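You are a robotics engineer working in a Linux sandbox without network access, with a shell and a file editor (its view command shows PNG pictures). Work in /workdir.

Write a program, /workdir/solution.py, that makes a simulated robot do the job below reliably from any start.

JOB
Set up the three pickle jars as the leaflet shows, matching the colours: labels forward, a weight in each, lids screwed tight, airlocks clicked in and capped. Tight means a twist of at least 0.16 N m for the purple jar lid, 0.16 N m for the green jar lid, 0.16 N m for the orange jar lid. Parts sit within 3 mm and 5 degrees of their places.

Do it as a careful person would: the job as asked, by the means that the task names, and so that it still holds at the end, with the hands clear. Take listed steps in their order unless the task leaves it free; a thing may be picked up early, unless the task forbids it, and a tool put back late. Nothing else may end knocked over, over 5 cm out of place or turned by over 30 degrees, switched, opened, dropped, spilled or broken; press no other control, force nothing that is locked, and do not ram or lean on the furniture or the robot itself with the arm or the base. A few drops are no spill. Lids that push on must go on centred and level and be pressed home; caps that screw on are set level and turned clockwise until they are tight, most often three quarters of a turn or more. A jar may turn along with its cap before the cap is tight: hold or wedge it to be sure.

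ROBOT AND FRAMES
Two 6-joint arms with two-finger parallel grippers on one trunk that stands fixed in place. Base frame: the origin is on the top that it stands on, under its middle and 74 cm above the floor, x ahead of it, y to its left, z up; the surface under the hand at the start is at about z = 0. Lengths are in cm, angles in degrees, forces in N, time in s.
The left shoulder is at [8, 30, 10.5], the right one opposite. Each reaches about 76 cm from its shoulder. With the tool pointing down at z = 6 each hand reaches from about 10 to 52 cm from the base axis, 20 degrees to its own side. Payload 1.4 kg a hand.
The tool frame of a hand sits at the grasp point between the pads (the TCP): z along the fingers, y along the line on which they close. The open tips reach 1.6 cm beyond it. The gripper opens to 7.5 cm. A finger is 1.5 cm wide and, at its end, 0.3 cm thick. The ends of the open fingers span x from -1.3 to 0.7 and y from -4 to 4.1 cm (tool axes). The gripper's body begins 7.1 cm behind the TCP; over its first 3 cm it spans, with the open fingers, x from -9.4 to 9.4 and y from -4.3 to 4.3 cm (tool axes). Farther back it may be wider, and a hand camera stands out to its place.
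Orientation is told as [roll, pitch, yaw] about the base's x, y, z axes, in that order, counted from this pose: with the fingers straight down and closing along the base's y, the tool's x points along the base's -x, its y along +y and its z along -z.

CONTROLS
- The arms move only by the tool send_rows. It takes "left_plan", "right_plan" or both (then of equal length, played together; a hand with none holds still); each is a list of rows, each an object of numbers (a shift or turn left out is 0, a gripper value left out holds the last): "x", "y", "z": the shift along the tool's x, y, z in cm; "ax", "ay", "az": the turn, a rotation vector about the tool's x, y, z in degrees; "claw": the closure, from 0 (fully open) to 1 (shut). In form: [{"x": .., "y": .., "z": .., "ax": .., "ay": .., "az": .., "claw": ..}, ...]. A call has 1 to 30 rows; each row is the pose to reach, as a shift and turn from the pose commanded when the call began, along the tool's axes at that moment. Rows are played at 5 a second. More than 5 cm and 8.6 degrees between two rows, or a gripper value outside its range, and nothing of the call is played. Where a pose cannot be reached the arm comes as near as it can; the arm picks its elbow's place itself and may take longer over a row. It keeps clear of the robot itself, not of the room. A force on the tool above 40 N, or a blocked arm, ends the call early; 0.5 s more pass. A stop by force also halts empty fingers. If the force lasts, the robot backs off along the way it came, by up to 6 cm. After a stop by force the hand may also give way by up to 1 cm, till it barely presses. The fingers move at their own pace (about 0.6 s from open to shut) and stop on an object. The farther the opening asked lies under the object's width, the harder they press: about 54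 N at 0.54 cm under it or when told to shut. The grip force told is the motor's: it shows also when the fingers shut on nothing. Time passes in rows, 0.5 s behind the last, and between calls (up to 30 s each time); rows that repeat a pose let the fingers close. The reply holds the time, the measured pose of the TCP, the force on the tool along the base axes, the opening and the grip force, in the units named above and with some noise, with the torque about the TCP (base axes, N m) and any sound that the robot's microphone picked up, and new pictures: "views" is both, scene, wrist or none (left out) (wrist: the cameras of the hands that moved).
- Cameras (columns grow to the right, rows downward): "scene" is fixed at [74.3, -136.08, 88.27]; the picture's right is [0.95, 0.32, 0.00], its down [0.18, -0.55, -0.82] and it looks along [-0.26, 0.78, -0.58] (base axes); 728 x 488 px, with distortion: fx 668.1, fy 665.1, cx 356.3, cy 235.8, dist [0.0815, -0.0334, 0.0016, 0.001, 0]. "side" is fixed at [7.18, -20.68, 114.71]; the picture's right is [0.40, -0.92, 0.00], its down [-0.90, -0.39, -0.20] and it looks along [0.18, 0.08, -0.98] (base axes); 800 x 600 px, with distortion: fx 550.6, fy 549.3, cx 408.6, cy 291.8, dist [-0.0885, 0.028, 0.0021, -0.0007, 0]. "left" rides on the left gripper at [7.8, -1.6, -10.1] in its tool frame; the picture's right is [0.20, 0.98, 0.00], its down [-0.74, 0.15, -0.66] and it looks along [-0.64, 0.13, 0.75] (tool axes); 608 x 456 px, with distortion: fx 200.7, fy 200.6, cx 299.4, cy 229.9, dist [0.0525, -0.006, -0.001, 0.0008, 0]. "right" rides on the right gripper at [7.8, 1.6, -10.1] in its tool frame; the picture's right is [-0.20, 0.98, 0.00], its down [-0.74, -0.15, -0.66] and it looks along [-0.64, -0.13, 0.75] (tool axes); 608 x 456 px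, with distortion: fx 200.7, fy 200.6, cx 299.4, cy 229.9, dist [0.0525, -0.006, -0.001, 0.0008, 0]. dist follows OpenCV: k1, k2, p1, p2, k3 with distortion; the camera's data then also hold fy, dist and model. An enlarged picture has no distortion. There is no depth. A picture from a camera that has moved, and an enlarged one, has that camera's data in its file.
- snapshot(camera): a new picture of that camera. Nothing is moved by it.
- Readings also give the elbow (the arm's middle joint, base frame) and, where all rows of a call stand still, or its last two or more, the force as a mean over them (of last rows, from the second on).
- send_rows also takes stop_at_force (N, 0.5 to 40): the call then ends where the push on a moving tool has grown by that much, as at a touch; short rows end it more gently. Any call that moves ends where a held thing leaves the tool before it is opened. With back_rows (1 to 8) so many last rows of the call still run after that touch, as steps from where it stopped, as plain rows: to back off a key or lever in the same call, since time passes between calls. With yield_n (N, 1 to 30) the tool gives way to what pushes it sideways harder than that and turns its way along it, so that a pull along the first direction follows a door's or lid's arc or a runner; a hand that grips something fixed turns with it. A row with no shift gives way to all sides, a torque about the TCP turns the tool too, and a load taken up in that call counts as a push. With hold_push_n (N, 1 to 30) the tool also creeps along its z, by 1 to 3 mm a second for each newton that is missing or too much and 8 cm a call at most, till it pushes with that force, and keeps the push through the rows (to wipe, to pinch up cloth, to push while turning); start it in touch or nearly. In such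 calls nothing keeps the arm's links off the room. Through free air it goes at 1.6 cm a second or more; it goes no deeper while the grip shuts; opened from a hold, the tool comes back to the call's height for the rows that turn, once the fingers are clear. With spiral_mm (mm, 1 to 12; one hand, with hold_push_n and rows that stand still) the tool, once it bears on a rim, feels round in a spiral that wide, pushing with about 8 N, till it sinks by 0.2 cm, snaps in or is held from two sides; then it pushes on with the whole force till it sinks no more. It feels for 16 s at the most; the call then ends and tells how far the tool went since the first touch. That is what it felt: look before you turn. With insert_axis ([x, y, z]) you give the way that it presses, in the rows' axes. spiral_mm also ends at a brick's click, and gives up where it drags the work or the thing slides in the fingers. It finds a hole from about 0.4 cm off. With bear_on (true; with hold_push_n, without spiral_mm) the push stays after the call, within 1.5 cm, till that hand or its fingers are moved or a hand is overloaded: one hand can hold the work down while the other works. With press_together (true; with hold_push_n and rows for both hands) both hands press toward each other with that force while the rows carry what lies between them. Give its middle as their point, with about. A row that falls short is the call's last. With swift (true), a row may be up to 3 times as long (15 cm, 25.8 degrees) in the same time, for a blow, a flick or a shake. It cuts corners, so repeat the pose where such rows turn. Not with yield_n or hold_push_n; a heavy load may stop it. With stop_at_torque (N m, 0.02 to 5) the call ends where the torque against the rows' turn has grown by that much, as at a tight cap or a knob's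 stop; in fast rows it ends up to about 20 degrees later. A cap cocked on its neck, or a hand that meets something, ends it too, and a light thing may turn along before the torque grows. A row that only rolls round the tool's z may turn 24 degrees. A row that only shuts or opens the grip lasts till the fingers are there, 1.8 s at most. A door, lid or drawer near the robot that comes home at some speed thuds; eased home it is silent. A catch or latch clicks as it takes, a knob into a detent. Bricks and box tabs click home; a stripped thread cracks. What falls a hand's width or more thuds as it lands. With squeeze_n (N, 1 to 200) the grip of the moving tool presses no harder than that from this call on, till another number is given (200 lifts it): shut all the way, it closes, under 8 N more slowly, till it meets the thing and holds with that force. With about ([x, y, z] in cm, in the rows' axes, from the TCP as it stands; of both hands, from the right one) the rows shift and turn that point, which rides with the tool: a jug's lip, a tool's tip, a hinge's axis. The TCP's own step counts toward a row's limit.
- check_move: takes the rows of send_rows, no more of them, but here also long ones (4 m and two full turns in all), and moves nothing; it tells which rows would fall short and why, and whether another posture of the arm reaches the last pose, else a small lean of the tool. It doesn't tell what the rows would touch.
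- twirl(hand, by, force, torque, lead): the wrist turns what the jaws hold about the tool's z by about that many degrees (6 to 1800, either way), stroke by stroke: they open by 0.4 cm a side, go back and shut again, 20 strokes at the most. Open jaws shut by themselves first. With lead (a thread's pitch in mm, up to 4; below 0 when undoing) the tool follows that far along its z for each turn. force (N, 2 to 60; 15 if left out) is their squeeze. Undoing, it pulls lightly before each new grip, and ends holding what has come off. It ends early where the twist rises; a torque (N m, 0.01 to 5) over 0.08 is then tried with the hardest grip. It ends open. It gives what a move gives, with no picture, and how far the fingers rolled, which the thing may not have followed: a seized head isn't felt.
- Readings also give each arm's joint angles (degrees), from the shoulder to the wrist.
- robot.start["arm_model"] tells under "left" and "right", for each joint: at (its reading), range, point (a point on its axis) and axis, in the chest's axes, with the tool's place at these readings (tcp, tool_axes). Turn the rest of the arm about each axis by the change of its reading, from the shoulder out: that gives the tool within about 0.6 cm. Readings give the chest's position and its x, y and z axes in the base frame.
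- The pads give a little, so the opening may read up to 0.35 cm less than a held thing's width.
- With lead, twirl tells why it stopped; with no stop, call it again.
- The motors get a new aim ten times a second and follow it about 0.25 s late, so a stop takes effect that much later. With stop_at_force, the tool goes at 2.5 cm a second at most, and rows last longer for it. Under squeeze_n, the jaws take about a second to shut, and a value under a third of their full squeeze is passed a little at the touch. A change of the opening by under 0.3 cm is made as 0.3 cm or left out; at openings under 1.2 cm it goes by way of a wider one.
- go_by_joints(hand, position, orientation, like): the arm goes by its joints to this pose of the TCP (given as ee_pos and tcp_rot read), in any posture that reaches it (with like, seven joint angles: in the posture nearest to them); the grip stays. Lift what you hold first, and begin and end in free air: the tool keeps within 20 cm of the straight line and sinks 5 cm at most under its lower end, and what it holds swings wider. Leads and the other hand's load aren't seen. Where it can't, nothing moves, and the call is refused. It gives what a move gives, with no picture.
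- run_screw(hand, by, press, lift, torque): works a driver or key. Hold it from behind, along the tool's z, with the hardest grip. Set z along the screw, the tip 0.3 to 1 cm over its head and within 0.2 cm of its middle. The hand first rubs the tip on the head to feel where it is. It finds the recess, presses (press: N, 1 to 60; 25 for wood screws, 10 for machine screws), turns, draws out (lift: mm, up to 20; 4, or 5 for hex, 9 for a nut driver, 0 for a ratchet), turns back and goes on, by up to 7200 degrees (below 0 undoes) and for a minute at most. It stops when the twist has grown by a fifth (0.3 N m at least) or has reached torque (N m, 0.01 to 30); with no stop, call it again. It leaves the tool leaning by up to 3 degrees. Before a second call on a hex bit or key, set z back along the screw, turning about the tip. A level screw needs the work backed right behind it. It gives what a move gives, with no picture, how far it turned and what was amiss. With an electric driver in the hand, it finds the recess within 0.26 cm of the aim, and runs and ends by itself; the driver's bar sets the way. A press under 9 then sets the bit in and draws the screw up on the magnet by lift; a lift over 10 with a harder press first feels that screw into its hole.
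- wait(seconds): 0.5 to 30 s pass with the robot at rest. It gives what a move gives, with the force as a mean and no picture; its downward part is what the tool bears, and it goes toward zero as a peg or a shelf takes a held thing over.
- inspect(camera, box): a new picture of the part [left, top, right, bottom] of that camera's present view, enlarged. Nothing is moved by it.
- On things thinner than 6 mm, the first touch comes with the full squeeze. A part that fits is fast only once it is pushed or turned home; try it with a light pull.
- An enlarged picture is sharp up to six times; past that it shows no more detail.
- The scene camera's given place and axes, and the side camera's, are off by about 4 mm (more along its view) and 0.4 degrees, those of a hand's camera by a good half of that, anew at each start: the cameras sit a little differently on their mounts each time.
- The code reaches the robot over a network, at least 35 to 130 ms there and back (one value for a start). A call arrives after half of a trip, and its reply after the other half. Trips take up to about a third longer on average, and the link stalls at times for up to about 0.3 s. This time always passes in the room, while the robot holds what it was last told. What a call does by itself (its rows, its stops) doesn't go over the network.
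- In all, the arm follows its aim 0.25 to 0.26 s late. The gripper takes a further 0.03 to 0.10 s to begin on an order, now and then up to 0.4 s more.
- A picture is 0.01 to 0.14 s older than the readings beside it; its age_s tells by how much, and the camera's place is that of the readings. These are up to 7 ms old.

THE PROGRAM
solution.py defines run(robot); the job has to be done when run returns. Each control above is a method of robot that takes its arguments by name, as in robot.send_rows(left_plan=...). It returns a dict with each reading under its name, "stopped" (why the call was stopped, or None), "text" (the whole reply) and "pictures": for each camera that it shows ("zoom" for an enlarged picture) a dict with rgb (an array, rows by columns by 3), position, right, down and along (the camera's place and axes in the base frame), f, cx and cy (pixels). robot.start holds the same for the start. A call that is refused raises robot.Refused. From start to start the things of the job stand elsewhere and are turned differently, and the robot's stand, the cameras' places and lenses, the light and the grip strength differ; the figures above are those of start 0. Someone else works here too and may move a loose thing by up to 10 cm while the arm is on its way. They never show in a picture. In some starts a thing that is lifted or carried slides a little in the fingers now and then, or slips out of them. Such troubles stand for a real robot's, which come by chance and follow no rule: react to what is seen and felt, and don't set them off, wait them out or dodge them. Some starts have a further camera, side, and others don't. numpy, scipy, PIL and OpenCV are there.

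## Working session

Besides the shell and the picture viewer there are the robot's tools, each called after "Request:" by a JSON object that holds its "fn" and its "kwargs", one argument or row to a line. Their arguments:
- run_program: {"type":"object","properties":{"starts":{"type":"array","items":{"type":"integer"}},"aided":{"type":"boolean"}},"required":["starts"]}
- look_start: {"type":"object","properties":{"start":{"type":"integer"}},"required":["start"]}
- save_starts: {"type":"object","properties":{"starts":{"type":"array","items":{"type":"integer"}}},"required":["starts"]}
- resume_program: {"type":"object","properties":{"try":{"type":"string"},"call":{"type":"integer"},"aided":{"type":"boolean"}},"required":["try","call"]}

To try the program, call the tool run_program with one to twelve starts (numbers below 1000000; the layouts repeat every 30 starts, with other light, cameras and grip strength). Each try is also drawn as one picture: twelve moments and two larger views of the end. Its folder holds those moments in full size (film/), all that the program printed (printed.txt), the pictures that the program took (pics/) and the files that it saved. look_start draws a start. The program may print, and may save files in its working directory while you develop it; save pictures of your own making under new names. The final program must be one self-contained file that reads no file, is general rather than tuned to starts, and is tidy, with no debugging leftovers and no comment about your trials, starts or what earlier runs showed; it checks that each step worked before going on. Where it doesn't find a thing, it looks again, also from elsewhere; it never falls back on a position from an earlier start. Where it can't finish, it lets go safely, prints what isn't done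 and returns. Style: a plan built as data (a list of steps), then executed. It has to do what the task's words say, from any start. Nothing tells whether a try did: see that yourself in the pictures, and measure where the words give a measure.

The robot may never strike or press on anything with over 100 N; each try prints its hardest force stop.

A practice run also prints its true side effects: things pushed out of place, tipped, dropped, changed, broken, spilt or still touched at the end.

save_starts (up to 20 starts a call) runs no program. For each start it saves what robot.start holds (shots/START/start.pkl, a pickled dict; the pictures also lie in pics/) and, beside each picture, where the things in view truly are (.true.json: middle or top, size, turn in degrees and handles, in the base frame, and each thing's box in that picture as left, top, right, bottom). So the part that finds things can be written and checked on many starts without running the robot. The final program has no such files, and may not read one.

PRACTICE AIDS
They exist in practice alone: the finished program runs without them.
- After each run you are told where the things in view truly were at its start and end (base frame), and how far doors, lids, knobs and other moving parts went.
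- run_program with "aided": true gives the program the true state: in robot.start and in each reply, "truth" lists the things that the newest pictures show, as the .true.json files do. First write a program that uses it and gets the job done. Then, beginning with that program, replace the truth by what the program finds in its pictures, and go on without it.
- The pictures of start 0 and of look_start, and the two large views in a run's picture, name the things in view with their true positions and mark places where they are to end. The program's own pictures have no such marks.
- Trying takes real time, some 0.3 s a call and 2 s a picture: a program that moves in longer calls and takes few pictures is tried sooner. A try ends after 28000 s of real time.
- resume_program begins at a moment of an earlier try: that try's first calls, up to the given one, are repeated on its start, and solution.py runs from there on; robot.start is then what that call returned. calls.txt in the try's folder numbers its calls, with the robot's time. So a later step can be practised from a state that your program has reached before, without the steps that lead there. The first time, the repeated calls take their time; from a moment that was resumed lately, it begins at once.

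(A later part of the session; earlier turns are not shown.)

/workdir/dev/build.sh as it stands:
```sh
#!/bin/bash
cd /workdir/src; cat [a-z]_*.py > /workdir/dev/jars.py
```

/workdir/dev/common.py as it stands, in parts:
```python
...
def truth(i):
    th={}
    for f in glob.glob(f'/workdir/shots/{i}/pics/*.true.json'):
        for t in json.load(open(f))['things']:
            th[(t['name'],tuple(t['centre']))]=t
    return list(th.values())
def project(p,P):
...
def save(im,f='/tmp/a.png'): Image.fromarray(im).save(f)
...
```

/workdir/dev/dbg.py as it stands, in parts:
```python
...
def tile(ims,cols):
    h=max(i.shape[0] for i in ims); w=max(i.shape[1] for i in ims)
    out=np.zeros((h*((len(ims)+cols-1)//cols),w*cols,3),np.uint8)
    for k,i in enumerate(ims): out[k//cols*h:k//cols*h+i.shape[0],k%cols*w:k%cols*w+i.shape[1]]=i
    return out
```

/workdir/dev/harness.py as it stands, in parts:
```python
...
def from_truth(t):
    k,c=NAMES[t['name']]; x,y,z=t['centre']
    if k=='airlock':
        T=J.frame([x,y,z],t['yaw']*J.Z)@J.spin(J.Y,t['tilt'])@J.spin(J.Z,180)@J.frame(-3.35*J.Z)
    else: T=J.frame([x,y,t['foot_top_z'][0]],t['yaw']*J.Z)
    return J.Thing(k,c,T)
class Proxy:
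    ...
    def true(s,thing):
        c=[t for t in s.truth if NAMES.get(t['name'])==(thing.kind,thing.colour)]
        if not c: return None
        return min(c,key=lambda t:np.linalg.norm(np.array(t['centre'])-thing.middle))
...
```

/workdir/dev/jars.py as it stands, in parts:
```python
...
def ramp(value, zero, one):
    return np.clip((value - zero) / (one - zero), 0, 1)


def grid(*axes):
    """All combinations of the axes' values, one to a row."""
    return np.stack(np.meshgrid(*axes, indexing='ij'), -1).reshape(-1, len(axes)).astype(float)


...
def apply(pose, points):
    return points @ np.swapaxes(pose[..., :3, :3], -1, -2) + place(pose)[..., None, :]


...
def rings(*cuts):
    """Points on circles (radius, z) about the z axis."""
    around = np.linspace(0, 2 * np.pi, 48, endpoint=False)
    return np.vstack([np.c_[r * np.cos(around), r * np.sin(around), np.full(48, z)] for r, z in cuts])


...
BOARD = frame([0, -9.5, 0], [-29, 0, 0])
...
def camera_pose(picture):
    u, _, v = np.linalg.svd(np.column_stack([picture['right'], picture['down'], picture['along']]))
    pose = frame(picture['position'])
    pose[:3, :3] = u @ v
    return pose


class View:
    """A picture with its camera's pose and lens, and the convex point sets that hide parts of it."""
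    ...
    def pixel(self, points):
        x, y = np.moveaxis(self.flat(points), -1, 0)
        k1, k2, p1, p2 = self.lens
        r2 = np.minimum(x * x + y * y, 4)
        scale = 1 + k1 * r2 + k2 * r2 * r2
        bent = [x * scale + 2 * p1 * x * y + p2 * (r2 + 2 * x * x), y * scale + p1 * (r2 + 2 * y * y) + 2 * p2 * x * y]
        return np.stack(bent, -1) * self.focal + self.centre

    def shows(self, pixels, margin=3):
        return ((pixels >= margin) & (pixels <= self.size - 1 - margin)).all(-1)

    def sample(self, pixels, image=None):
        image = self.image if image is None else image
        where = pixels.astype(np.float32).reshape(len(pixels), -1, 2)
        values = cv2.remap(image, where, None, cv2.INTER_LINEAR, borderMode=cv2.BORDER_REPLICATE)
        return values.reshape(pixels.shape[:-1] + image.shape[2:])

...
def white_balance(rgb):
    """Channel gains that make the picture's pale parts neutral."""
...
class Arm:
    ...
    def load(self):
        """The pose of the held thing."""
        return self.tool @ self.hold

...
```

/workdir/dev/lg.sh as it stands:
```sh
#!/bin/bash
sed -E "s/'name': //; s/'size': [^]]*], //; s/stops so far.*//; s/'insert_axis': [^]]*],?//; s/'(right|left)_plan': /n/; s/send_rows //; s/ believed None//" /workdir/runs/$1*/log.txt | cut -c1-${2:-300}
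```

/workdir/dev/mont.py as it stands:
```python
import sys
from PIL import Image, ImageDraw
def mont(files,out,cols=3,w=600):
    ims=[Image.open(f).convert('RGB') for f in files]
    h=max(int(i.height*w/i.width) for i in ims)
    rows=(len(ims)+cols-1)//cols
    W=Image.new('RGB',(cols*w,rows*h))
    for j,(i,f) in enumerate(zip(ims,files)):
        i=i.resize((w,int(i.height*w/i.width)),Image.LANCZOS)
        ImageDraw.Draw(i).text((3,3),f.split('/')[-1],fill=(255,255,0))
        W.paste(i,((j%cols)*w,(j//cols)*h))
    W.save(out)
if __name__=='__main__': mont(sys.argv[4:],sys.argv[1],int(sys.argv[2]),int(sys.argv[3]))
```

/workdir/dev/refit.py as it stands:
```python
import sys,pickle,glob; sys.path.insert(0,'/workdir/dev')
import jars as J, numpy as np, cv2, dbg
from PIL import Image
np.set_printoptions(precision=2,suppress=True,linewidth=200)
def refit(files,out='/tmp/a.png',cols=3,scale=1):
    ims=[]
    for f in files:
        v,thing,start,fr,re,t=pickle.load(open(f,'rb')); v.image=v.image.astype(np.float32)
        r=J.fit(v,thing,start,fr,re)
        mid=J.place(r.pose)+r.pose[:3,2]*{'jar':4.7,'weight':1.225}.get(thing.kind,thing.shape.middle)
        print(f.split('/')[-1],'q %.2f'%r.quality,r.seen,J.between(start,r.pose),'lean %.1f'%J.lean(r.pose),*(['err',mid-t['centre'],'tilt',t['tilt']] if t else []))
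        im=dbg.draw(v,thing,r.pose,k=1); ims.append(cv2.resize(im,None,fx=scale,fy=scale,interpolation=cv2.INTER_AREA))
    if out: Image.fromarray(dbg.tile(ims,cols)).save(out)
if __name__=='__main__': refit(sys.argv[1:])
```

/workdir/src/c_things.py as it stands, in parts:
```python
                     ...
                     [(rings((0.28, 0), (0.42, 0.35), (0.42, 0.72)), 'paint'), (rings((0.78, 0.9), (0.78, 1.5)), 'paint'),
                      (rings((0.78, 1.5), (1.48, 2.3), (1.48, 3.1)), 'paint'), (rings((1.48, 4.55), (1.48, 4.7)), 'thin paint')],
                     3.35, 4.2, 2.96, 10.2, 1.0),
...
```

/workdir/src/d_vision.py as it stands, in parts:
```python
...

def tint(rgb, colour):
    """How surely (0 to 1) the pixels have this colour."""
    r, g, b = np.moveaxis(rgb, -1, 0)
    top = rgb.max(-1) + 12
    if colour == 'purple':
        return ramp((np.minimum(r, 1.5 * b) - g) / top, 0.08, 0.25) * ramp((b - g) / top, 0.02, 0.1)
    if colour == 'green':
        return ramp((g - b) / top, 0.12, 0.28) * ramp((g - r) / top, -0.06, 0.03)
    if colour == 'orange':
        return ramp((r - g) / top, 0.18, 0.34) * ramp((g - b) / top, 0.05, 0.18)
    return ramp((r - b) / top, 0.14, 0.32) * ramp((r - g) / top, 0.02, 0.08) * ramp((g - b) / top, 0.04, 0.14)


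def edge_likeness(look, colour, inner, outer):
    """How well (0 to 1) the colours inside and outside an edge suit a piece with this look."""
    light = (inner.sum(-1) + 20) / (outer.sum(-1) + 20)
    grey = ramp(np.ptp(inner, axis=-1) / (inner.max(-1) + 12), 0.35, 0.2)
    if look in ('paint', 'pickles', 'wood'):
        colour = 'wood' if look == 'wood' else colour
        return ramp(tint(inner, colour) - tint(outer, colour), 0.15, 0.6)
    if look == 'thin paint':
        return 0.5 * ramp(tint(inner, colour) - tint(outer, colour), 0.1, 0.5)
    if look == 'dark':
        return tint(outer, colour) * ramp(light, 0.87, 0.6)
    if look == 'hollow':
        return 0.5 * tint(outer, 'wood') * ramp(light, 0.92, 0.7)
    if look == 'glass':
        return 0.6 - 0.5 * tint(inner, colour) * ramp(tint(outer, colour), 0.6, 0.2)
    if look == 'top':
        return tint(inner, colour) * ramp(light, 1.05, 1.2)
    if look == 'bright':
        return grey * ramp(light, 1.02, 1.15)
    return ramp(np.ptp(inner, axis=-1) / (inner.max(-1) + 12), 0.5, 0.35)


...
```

Request:
{"fn": "run_program", "kwargs": {
  "starts": [0],
  "aided": true
}}

```text
start 0: the program crashed; ended at 50 s after 31 calls; force stops 0; side effects: none; picture: runs/016_start0/film.png
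truly, at the start (base frame, cm): jar of cabbage middle [8.0, 10.7, 4.7], turned 140.0 degrees; pickle weight middle [53.6, -46.8, 1.2], turned 169.0 degrees; airlock cap middle [63.4, -26.2, 0.8], turned 118.0 degrees; jar of beans middle [15.3, -13.6, 4.7], turned 51.0 degrees; pickle weight middle [38.0, -55.8, 1.2], turned -143.0 degrees; airlock cap middle [41.7, -39.0, 0.8], turned -31.0 degrees; jar of carrots middle [27.1, -27.2, 4.7], turned -179.0 degrees; pickle weight middle [63.5, -63.9, 1.2], turned 16.0 degrees; airlock cap middle [32.8, -49.0, 0.8], turned 42.0 degrees; purple jar lid middle [39.6, -5.2, 1.2], turned -95.0 degrees; purple airlock middle [70.7, -60.4, 1.5], turned -75.0 degrees; green jar lid middle [7.3, -6.1, 1.2], turned -118.0 degrees; green airlock middle [53.1, -20.4, 1.5], turned -85.0 degrees; orange jar lid middle [26.4, -3.7, 1.2], turned -146.0 degrees; orange airlock middle [76.5, -48.5, 1.5], turned -142.0 degrees; leaflet middle [67.4, -5.4, 13.3], turned -55.0 degrees
truly, at the end (base frame, cm): jar of cabbage middle [8.0, 10.7, 4.7], turned 140.0 degrees; pickle weight middle [53.6, -46.8, 1.2], turned 169.0 degrees; airlock cap middle [63.4, -26.2, 0.8], turned 118.0 degrees; jar of beans middle [15.3, -13.6, 4.7], turned 51.0 degrees; pickle weight middle [38.0, -55.8, 1.2], turned -143.0 degrees; airlock cap middle [41.7, -39.0, 0.8], turned -31.0 degrees; jar of carrots middle [27.1, -27.2, 4.7], turned -179.0 degrees; pickle weight middle [63.5, -63.9, 1.2], turned 16.0 degrees; airlock cap middle [32.8, -49.0, 0.8], turned 42.0 degrees; purple jar lid middle [39.6, -5.2, 1.2], turned -95.0 degrees; purple airlock middle [69.9, -58.3, 1.5], turned -177.0 degrees; green jar lid middle [7.3, -6.1, 1.2], turned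 -118.0 degrees; green airlock middle [53.1, -20.4, 1.5], turned -85.0 degrees; orange jar lid middle [26.4, -3.7, 1.2], turned -146.0 degrees; orange airlock middle [76.5, -48.5, 1.5], turned -142.0 degrees; airlock stand middle [65.8, -41.0, 0.9], turned -45.0 degrees
checkpoint cal 20
Traceback (most recent call last):
  File "solution.py", line 9, in run
    B.lay_out(); checkpoint(P,B,'laid')
    ~~~~~~~~~^^
  File "/workdir/dev/jars.py", line 1375, in lay_out
    self.put_down(self.bring(thing, rests.reshape(-1, 4, 4), onward_costs(thing, rests, parking, ending)))
                  ~~~~~~~~~~^^^^^^^^^^^^^^^^^^^^^^^^^^^^^^^^^^^^^^^^^^^^^^^^^^^^^^^^^^^^^^^^^^^^^^^^^^^^^
  File "/workdir/dev/jars.py", line 1224, in bring
    self.get_at(thing, goals, extras)
    ~~~~~~~~~~~^^^^^^^^^^^^^^^^^^^^^^
  File "/workdir/dev/jars.py", line 1304, in get_at
    raise Trouble(f'the {thing} is out of reach')
jars.Trouble: the purple airlock is out of reach
```

```bash
cd /workdir && dev/lg.sh 016 260 | tail -22; ls runs/016_start0/fits; python dev/mont.py /tmp/a.png 2 700 runs/016_start0/fits/*airlock.jpg
```

```text
[13] {n1} t 22.2 pos [39.7, -33.39, 11.01] F [1.5, -0.7, 1.4] T [0.01, 0.04, 0.0] w 7.51 0.1
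[14]   fit rack q 0.77 467 moved [ 0.06  0.09 -0.12 -0.14 -0.16  0.03] at [ 41.08 -23.34   1.08] lean 0.2
[15] {n7} t 24.4 pos [40.56, -26.95, 12.92] F [-2.3, 0.0, -1.3] T [0.02, -0.02, -0.05] w 7.51 0.2
[16] {n1} t 25.2 pos [40.41, -27.2, 12.64] F [1.2, 0.2, 1.1] T [0.02, 0.02, -0.02] w 7.51 0.1
[17]   fit rack q 0.66 455 moved [-0.15  0.   -0.12  0.07  0.26  0.14] at [ 40.95 -23.17   1.08] lean 0.3
[18] {n14} t 28.8 pos [35.95, -25.66, 14.86] F [2.3, -0.4, 1.5] T [0.0, 0.0, 0.06] w 7.51 0.0
[19] {n1} t 29.6 pos [36.17, -25.56, 15.1] F [-1.7, 0.8, -0.9] T [0.03, 0.0, 0.03] w 7.51 0.0
[20]   fit rack q 0.68 439 moved [-0.06 -0.01 -0.07  0.04  0.11  0.06] at [ 40.9  -23.29   1.13] lean 0.1
[20] CHECKPOINT cal
[20] == drag purple airlock@[ 70.7 -60.4   1.5] Drag(right cost 9.6 gain [-2.33  2.34 -0.  ] tilt 62)
[20] == park left
[21] {n2} t 33.8 pos [36.28, -25.56, 15.15] F [-0.87, -0.29, -0.7] T [0.05, -0.02, 0.0] w 0.0 41.3
[22] {n27} t 39.8 pos [70.85, -63.16, 5.86] F [-6.2, 4.1, -0.2] T [0.02, 0.07, 0.0] w 0.0 41.5
[23]   fit purple airlock q 0.61 397 moved [ 0.59 -0.54  0.34 -1.06  0.51  0.01] at [ 71.25 -60.61   2.12] lean 89.5 err [ 0.55 -0.21  0.62] tilt 90 yaw -75.0 -76.1
[24] {n3} t 41.2 pos [71.74, -63.11, 4.44] F [-6.7, 2.4, 0.8] T [0.06, 0.07, 0.0] w 0.0 41.5
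[25] {n1} t 42.0 pos [71.67, -63.23, 4.16] F [-1.5, 0.9, 1.1] T [0.0, 0.02, -0.03] w 0.0 41.3
[26] {n6, 'hold_push_n': 2, } t 43.8 pos [71.84, -63.36, 2.91] F [-1.07, 0.64, 1.41] T [0.03, 0.05, -0.05] w 0.0 41.5
[27] {n14, 'hold_push_n': 2, } t 47.2 pos [69.5, -61.92, 2.66] F [2.5, -3.9, 4.3] T [-0.05, 0.0, 0.0] w 0.0 41.6
[28] {n4} t 48.6 pos [69.13, -60.77, 3.65] F [-0.4, -0.5, -1.0] T [0.02, -0.06, -0.05] w 0.0 41.4
[29] {n4} t 50.0 pos [69.58, -61.54, 6.5] F [-1.1, -0.1, -1.0] T [0.01, 0.01, -0.01] w 0.0 41.4
[30]   fit purple airlock q 0.18 318 moved [ 0.06 -0.57 -0.54 13.86 -0.03  0.12] at [ 70.1  -57.32   1.56] lean 89.5 err [0.2  0.98 0.06] tilt 90 yaw -177.0 -62.2
[31] LOOK FOR purple airlock {'purple airlock', 'centre': [69.9, -58.3, 1.5], 'yaw': -177.0, 'tilt': 90, 'foot_top_z': [-0.6, 3.6]}
0003_001_rack.jpg
0003_001_rack.pkl
0005_002_rack.jpg
0005_002_rack.pkl
0007_003_rack.jpg
0007_003_rack.pkl
0009_004_rack.jpg
0009_004_rack.pkl
0011_005_rack.jpg
0011_005_rack.pkl
0014_006_rack.jpg
0014_006_rack.pkl
0017_007_rack.jpg
0017_007_rack.pkl
0020_008_rack.jpg
0020_008_rack.pkl
0023_009_airlock.jpg
0023_009_airlock.pkl
0030_010_airlock.jpg
0030_010_airlock.pkl
```

View /tmp/a.png

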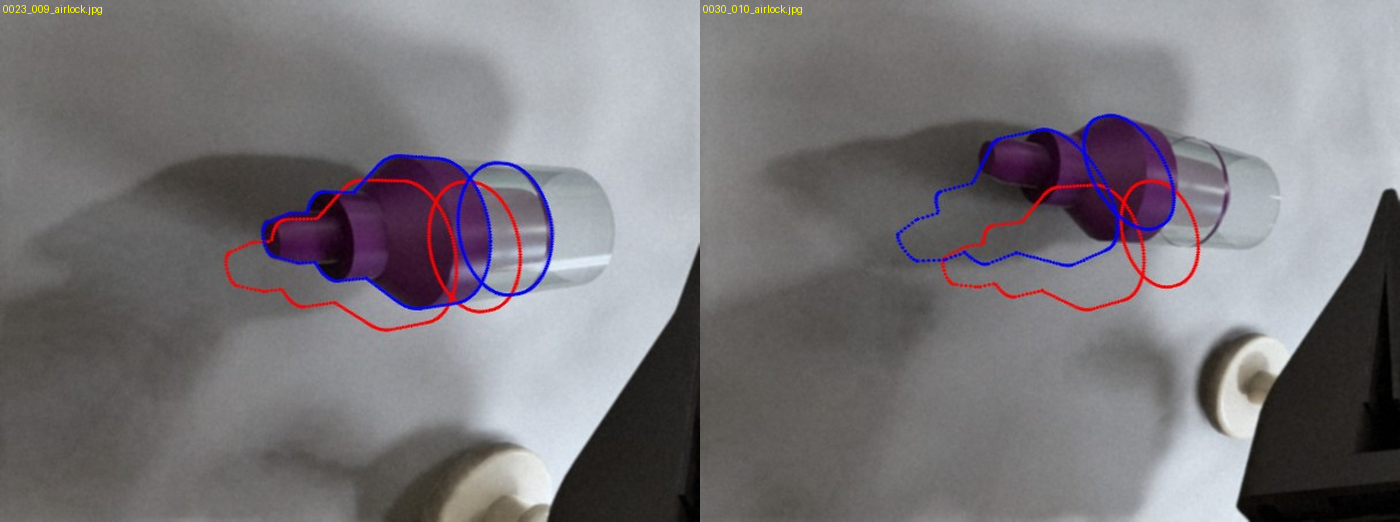

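```bash
cd /workdir && cat > /tmp/stats.py <<'E'
import sys; sys.path.insert(0,'/workdir/dev')
from mockjob import *
import collections
S=collections.defaultdict(list)
for i in range(40):
    st=common.load(i)
    for cam in ('scene','side'):
        p=st['pictures'][cam]; v=View(p,camera_pose(p),white_balance(p['rgb']))
        import json
        vis=json.load(open(f'/workdir/shots/{i}/pics/000_{cam}.true.json'))['things']
        for t in vis:
            th=from_truth(t)
            pts={'jar':rings((1.2,4)),'lid':rings((2.0,1.8)),'airlock':rings((0.3,2.3)),'stand':grid(np.linspace(-8,8,24),(-1,1),(1.8,)),'weight':rings((1.3,0.9)),'cap':rings((0.8,1.6)),'leaflet':apply(BOARD,grid(np.linspace(-18,18,8),(0,),np.linspace(3,27,6)))}[th.kind]
            px=v.pixel(apply(th.pose,pts))
            if v.shows(px).all(): S[str(th)].append(np.median(v.sample(px),0))
            if th.kind in('cap','weight'): S['table'].append(np.median(v.sample(v.pixel(apply(th.pose,rings((4,0))))),0)); 
            if th.kind in('cap','weight') and v.shows(px).all(): S[th.kind+' ratio'].append(S[str(th)][-1]/S['table'][-1])
for k in sorted(S):
    a=np.array(S[k]); 
    if 'ratio' in k: print(k,np.percentile(a.mean(1),[2,10,50,90,98])); continue
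    top=a.max(1)+12
    print('%-15s'%k,len(a),'top',np.percentile(top,[5,50,95]).round(),'(r-g)',np.percentile((a[:,0]-a[:,1])/top,[3,10,50,90,97]),'(g-b)',np.percentile((a[:,1]-a[:,2])/top,[3,10,50,90,97]))
E
python /tmp/stats.py; python - <<'E'
import sys; sys.path.insert(0,'/workdir/dev')
from harness import *
import glob
for f in sorted(glob.glob('/workdir/runs/015_start0/fits/*airlock.pkl')): 
    v,th,*_=pickle.load(open(f,'rb')); print(f,th)
E
```

```text
cap             240 top [181. 240. 274.] (r-g) [-0.06 -0.05 -0.03 -0.    0.01] (g-b) [-0.08 -0.07 -0.04 -0.01  0.01]
cap ratio [0.97 1.33 1.79 2.32 2.76]
green airlock   80 top [ 67. 127. 190.] (r-g) [-0.52 -0.49 -0.43 -0.12 -0.  ] (g-b) [-0.01  0.08  0.4   0.52  0.52]
green jar       80 top [ 66.  95. 136.] (r-g) [-0.11 -0.1  -0.08 -0.01  0.06] (g-b) [-0.01  0.21  0.4   0.58  0.62]
green lid       80 top [ 58. 117. 154.] (r-g) [-0.51 -0.5  -0.47 -0.11  0.06] (g-b) [-0.    0.15  0.47  0.5   0.51]
leaflet         20 top [149. 210. 239.] (r-g) [-0.03 -0.01  0.    0.04  0.06] (g-b) [-0.04 -0.04 -0.02  0.04  0.06]
orange airlock  80 top [ 57. 190. 228.] (r-g) [0.07 0.11 0.33 0.44 0.49] (g-b) [0.01 0.07 0.29 0.35 0.37]
orange jar      80 top [115. 180. 218.] (r-g) [0.07 0.34 0.41 0.48 0.5 ] (g-b) [-0.01  0.18  0.26  0.31  0.34]
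orange lid      80 top [ 61. 189. 220.] (r-g) [0.03 0.11 0.38 0.46 0.48] (g-b) [0.04 0.14 0.33 0.36 0.37]
purple airlock  80 top [ 60. 111. 169.] (r-g) [0.02 0.05 0.38 0.53 0.57] (g-b) [-0.58 -0.53 -0.43 -0.09 -0.03]
purple jar      80 top [ 60.  84. 106.] (r-g) [0.07 0.25 0.35 0.61 0.65] (g-b) [-0.36 -0.32 -0.18 -0.1   0.02]
purple lid      80 top [ 67.  94. 132.] (r-g) [0.16 0.38 0.52 0.57 0.59] (g-b) [-0.57 -0.56 -0.49 -0.31 -0.13]
stand           54 top [132. 204. 228.] (r-g) [0.04 0.07 0.1  0.16 0.2 ] (g-b) [0.05 0.14 0.21 0.25 0.25]
table           480 top [ 90. 142. 203.] (r-g) [-0.05 -0.03  0.    0.04  0.07] (g-b) [-0.09 -0.06 -0.01  0.03  0.05]
weight          240 top [114. 200. 242.] (r-g) [-0.04 -0.02  0.    0.04  0.07] (g-b) [-0.06 -0.03  0.02  0.06  0.09]
weight ratio [0.79 1.03 1.38 1.78 1.95]
/workdir/runs/015_start0/fits/0052_005_airlock.pkl purple airlock
/workdir/runs/015_start0/fits/0063_006_airlock.pkl purple airlock
/workdir/runs/015_start0/fits/0066_007_airlock.pkl purple airlock
/workdir/runs/015_start0/fits/0078_008_airlock.pkl purple airlock
/workdir/runs/015_start0/fits/0081_009_airlock.pkl orange airlock
/workdir/runs/015_start0/fits/0092_010_airlock.pkl orange airlock
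/workdir/runs/015_start0/fits/0095_011_airlock.pkl orange airlock
/workdir/runs/015_start0/fits/0110_012_airlock.pkl orange airlock
```

```bash
cd /workdir && python - <<'E'
import sys; sys.path.insert(0,'/workdir/dev')
from harness import *
import common
from jars import *
ims=[]
def panel(im):
    r,g,b=np.moveaxis(im,-1,0); top=im.max(-1)+12
    hue=(g-b)/np.maximum(r-b,8); sat=(r-b)/top
    f=lambda x:cv2.applyColorMap((np.clip(x,0,1)*255).astype(np.uint8),cv2.COLORMAP_TURBO)[...,::-1]
    return [np.clip(im,0,255).astype(np.uint8),f(hue*(sat>0.15)),f(sat)]
for f in ['015_start0/fits/0081_009_airlock','016_start0/fits/0009_004_rack']:
    v,th,*_=pickle.load(open(f'/workdir/runs/{f}.pkl','rb')); ims+=panel(v.image.astype(np.float32))
p=common.load(19)['pictures']['scene']; v=View(p,camera_pose(p),white_balance(p['rgb'])); ims+=panel(cv2.resize(v.image[100:330,60:440],None,fx=1.6,fy=1.6))
Image.fromarray(dbg.tile(ims,3)).save('/tmp/a.png')
E
```

```text
(no output)
```

View /tmp/a.png

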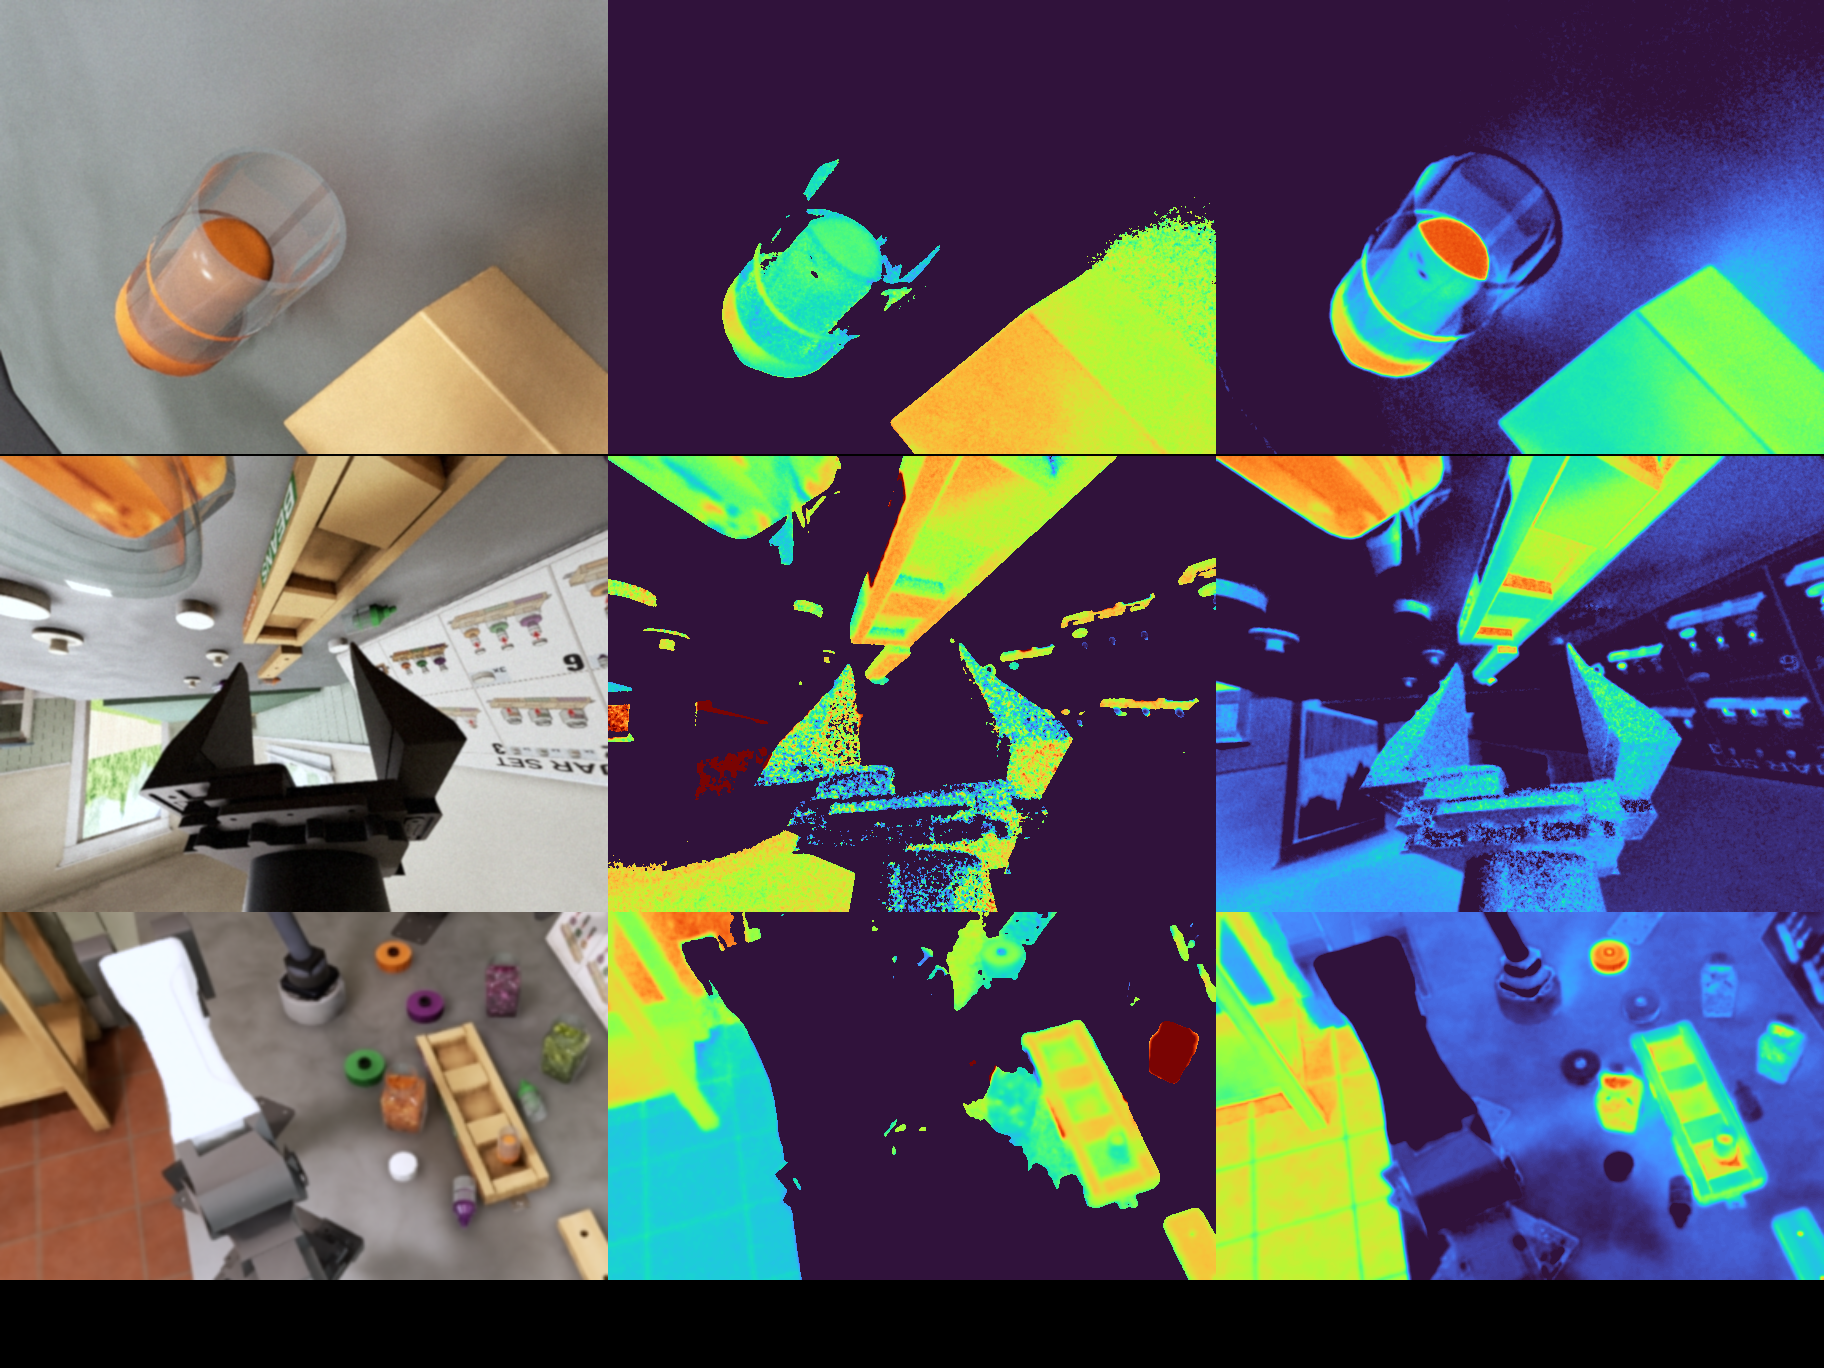

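```bash
cd /workdir && cat dev/dims.py && python - <<'E'
s=open('src/d_vision.py').read()
a=s.index('def tint('); b=s.index('def edge_likeness')
s=s[:a]+'''# Each colour's hues (where they begin, are sure, and end) and the saturation at which it is sure.
HUES = {'purple': ((270, 288, 342, 356), 0.42), 'green': ((48, 62, 132, 150), 0.42),
        'orange': ((12, 20, 31, 38), 0.5), 'wood': ((24, 32, 48, 58), 0.33)}


def saturation(rgb):
    return np.ptp(rgb, axis=-1) / (rgb.max(-1) + 12)


def tint(rgb, colour):
    """How surely (0 to 1) the pixels have this colour."""
    hues, sure = HUES[colour]
    hue = cv2.cvtColor(np.float32(rgb), cv2.COLOR_RGB2HSV)[..., 0] if rgb.size else rgb[..., 0]
    return np.float32(np.interp(hue, hues, (0, 1, 1, 0)) * ramp(saturation(rgb), 0.14, sure))


'''+s[b:]
s=s.replace("grey = ramp(np.ptp(inner, axis=-1) / (inner.max(-1) + 12), 0.35, 0.2)\n","").replace("    light = (inner.sum(-1) + 20) / (outer.sum(-1) + 20)\n        if","    light = (inner.sum(-1) + 20) / (outer.sum(-1) + 20)\n    if")
s=s.replace("return grey * ramp(light, 1.02, 1.15)","return ramp(saturation(inner), 0.35, 0.2) * ramp(light, 1.02, 1.15)")
s=s.replace("return ramp(np.ptp(inner, axis=-1) / (inner.max(-1) + 12), 0.5, 0.35)","return ramp(saturation(inner), 0.5, 0.35)")
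s=s.replace("ramp(tint(inner, colour) - tint(outer, colour), 0.15, 0.6)","ramp(tint(inner, colour) - tint(outer, colour), 0.12, 0.5)")
open('src/d_vision.py','w').write(s)
s=open('src/c_things.py').read()
s=s.replace("""(rings((0.78, 1.5), (1.48, 2.3), (1.48, 3.1)), 'paint'), (rings((1.48, 4.55), (1.48, 4.7)), 'thin paint')],""",
"""(rings((0.78, 1.5), (1.48, 2.3), (1.48, 3.1)), 'paint'), (rings((0.8, 3.1), (0.8, 5.4)), 'paint'),
                      (rings((1.48, 4.55), (1.48, 4.7)), 'thin paint'), (rings((1.48, 3.1), (1.48, 6.7)), 'glass')],""")
open('src/c_things.py','w').write(s)
E
dev/build.sh; python dev/refit.py runs/015_start0/fits/*airlock.pkl runs/016_start0/fits/*airlock.pkl | cut -c1-150; python -c "
from PIL import Image; i=Image.open('/tmp/a.png'); i.crop((0,0,1824,1368)).save('/tmp/a.png')"
```

```text
import sys,pickle,glob,time; sys.path.insert(0,'/workdir/dev')
import jars as J, numpy as np, refit
def tune(fs,shape,p,steps,rounds=2,reaches=(20,10,4,2),zw=0.0):
    D=[pickle.load(open(f,'rb')) for f in fs]
    for d in D: d[0].image=d[0].image.astype(np.float32)
    def score(p):
        shape(*p); out=[]
        for v,thing,start,fr,re,t in D:
            r=J.fit(v,thing,start,fr,reaches); out.append(r.quality)
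        return np.mean(out)
    best=score(p); print(best)
    for it in range(rounds):
        for k in range(len(p)):
            for d in (steps[k],-steps[k]) if steps[k] else ():
                while True:
                    q=list(p); q[k]+=d/(1+it); s=score(q)
                    if s>best+0.001: best,p=s,q
                    else: break
        print(np.round(p,3),round(best,3))
    shape(*p); return p
0052_005_airlock.pkl q 0.62 599 [ 0.33 -0.46  0.55 -1.76  1.03 -0.04] lean 89.0 err [ 0.49 -0.44  0.39] tilt 90
0063_006_airlock.pkl q 0.51 503 [ 0.18 -0.01  0.05 -0.46 -0.11  0.01] lean 91.2 err [0.99 0.02 0.31] tilt 90
0066_007_airlock.pkl q 0.61 633 [ 0.08  0.24  0.1  -1.84  1.21 -0.03] lean 89.4 err [ 0.67 -0.19  0.5 ] tilt 90
0078_008_airlock.pkl q 0.48 568 [-0.1   0.02 -0.2   0.6  -0.16 -0.01] lean 91.4 err [1.21 0.13 0.15] tilt 90
0081_009_airlock.pkl q 0.61 558 [ 0.36 -0.53 -0.38 -0.92  0.71  0.  ] lean 89.3 err [ 0.59 -0.14  0.4 ] tilt 90
0092_010_airlock.pkl q 0.20 441 [ 0.13 -0.72  0.51  0.26  0.08  0.01] lean 89.9 err [-0.56 -1.17  0.13] tilt 90
0095_011_airlock.pkl q 0.22 562 [-0.17 -0.83 -0.1  -0.12  0.11  0.02] lean 89.9 err [-0.02 -0.87 -0.17] tilt 90
0110_012_airlock.pkl q 0.26 411 [-0.14 -0.71 -1.39  6.72 -0.09 -0.01] lean 90.1 err [ 0.57 -0.56 -0.14] tilt 90
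0023_009_airlock.pkl q 0.57 733 [ 0.61 -0.54  0.32 -1.04  0.89 -0.01] lean 89.1 err [ 0.55 -0.19  0.66] tilt 90
0030_010_airlock.pkl q 0.22 587 [-0.09 -1.24 -0.65 -0.28 -0.13 -0.01] lean 89.6 err [ 0.05  0.96 -0.1 ] tilt 90
```

View /tmp/a.png

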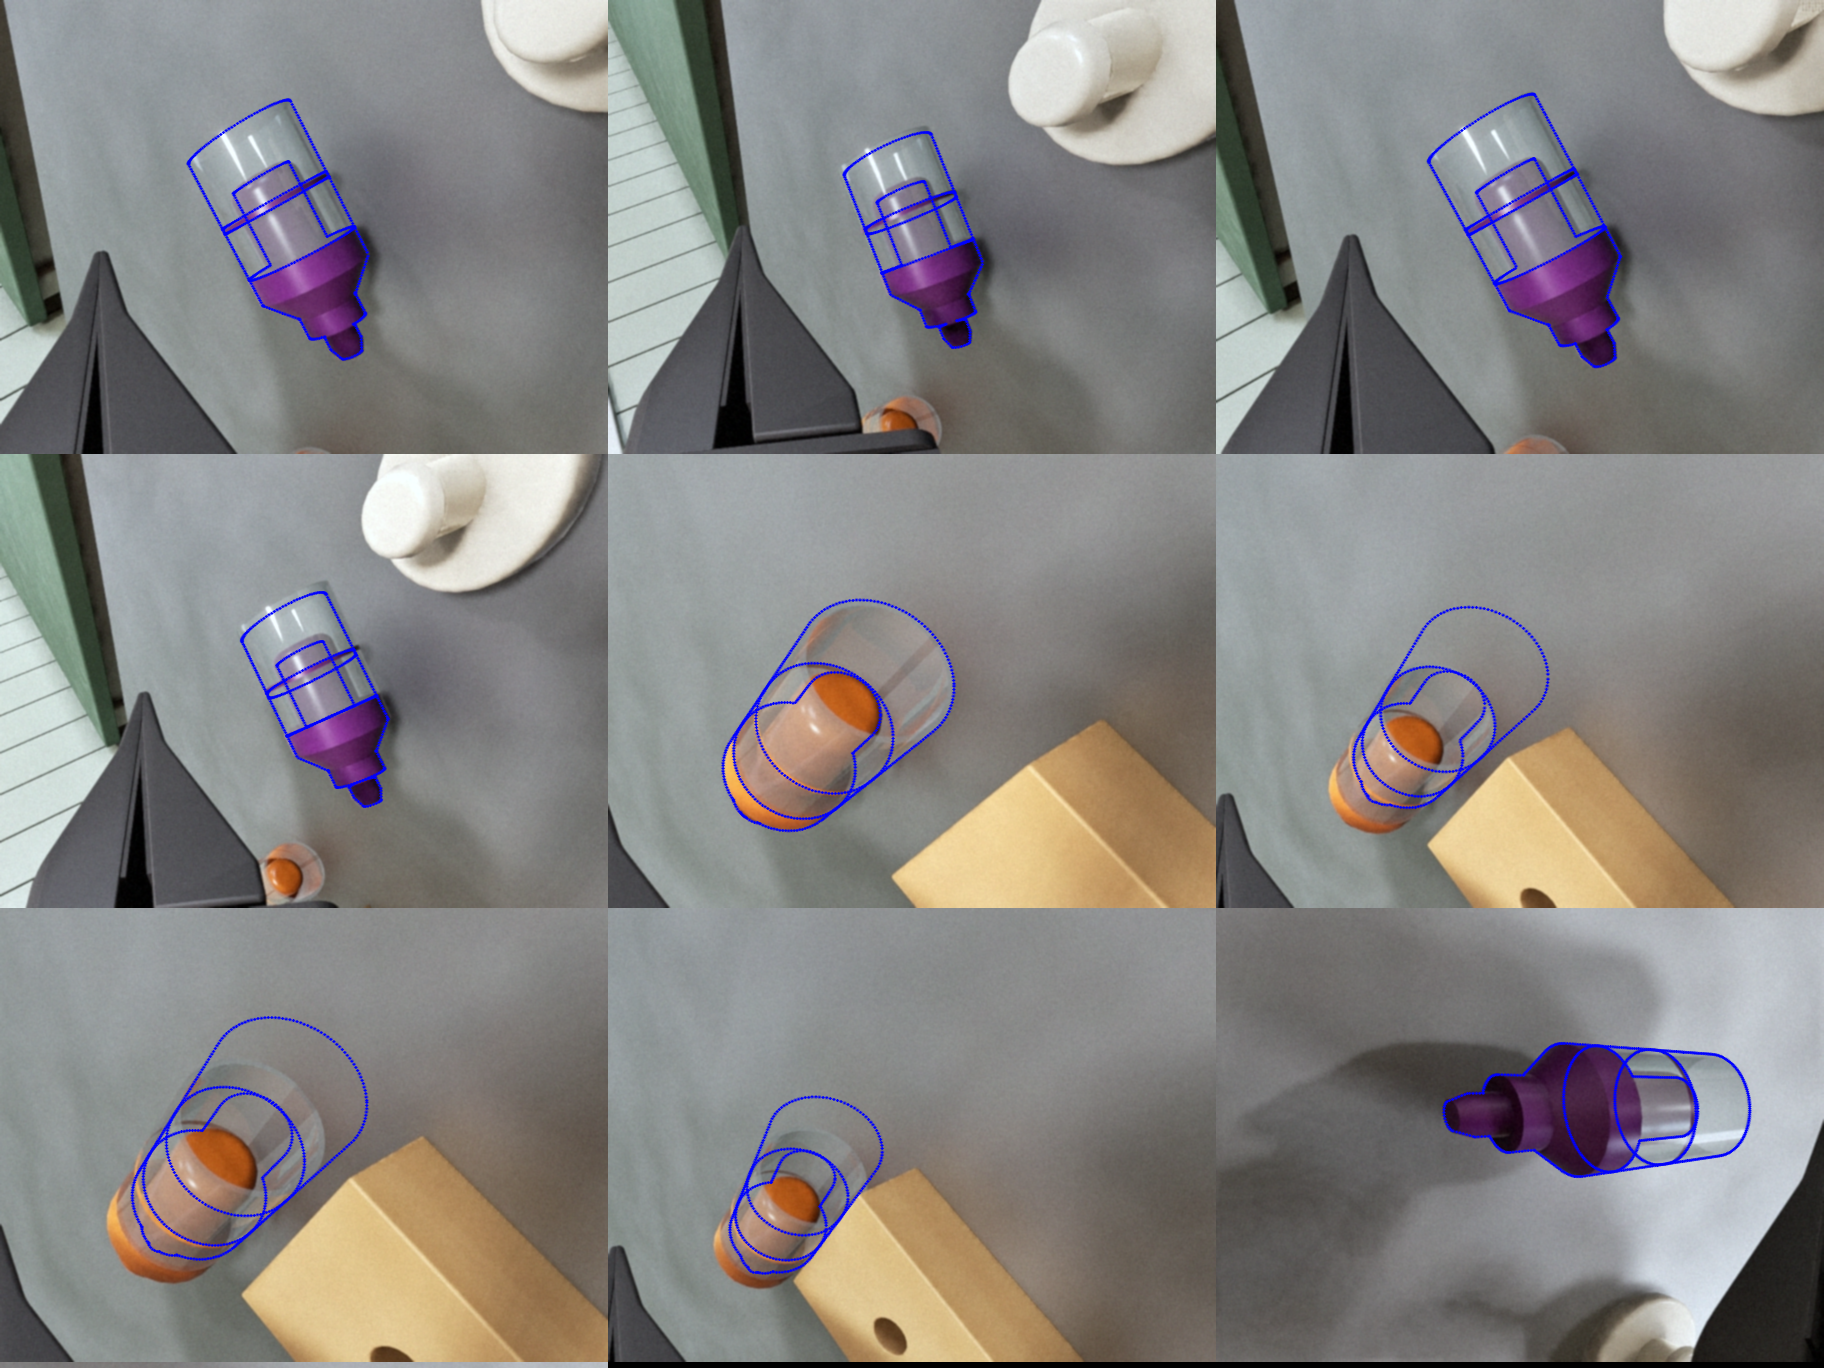

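```bash
cd /workdir && python - <<'E'
import sys; sys.path.insert(0,'/workdir/dev')
from mockjob import *
ims=[]
for i in range(40):
    for t in common.truth(i):
        odd=(t['name'].endswith('airlock') and (abs(t['tilt']-90)>2 or abs(t['centre'][2]-1.5)>0.15)) or (not t['name'].endswith('airlock') and (t['tilt']>1 or t['foot_top_z'][0]>0.15))
        if odd:
            print(i,t['name'],t['centre'],t['yaw'],t['tilt'],t['foot_top_z'])
            for cam in('scene','side'):
                p=common.load(i)['pictures'][cam]; u=common.project(p,t['centre']); ims.append(cv2.resize(cv2.getRectSubPix(p['rgb'],(80,80),tuple(map(float,u))),None,fx=4,fy=4,interpolation=cv2.INTER_CUBIC))
Image.fromarray(dbg.tile(ims,4)).save('/tmp/a.png')
E
```

```text
16 orange airlock [58.0, -39.7, 1.9] -130.0 98 [0.0, 3.8]
19 orange airlock [40.8, -15.9, 4.2] -24.0 0 [0.8, 7.5]
25 green airlock [48.2, -21.6, 4.2] 9.0 0 [0.8, 7.5]
```

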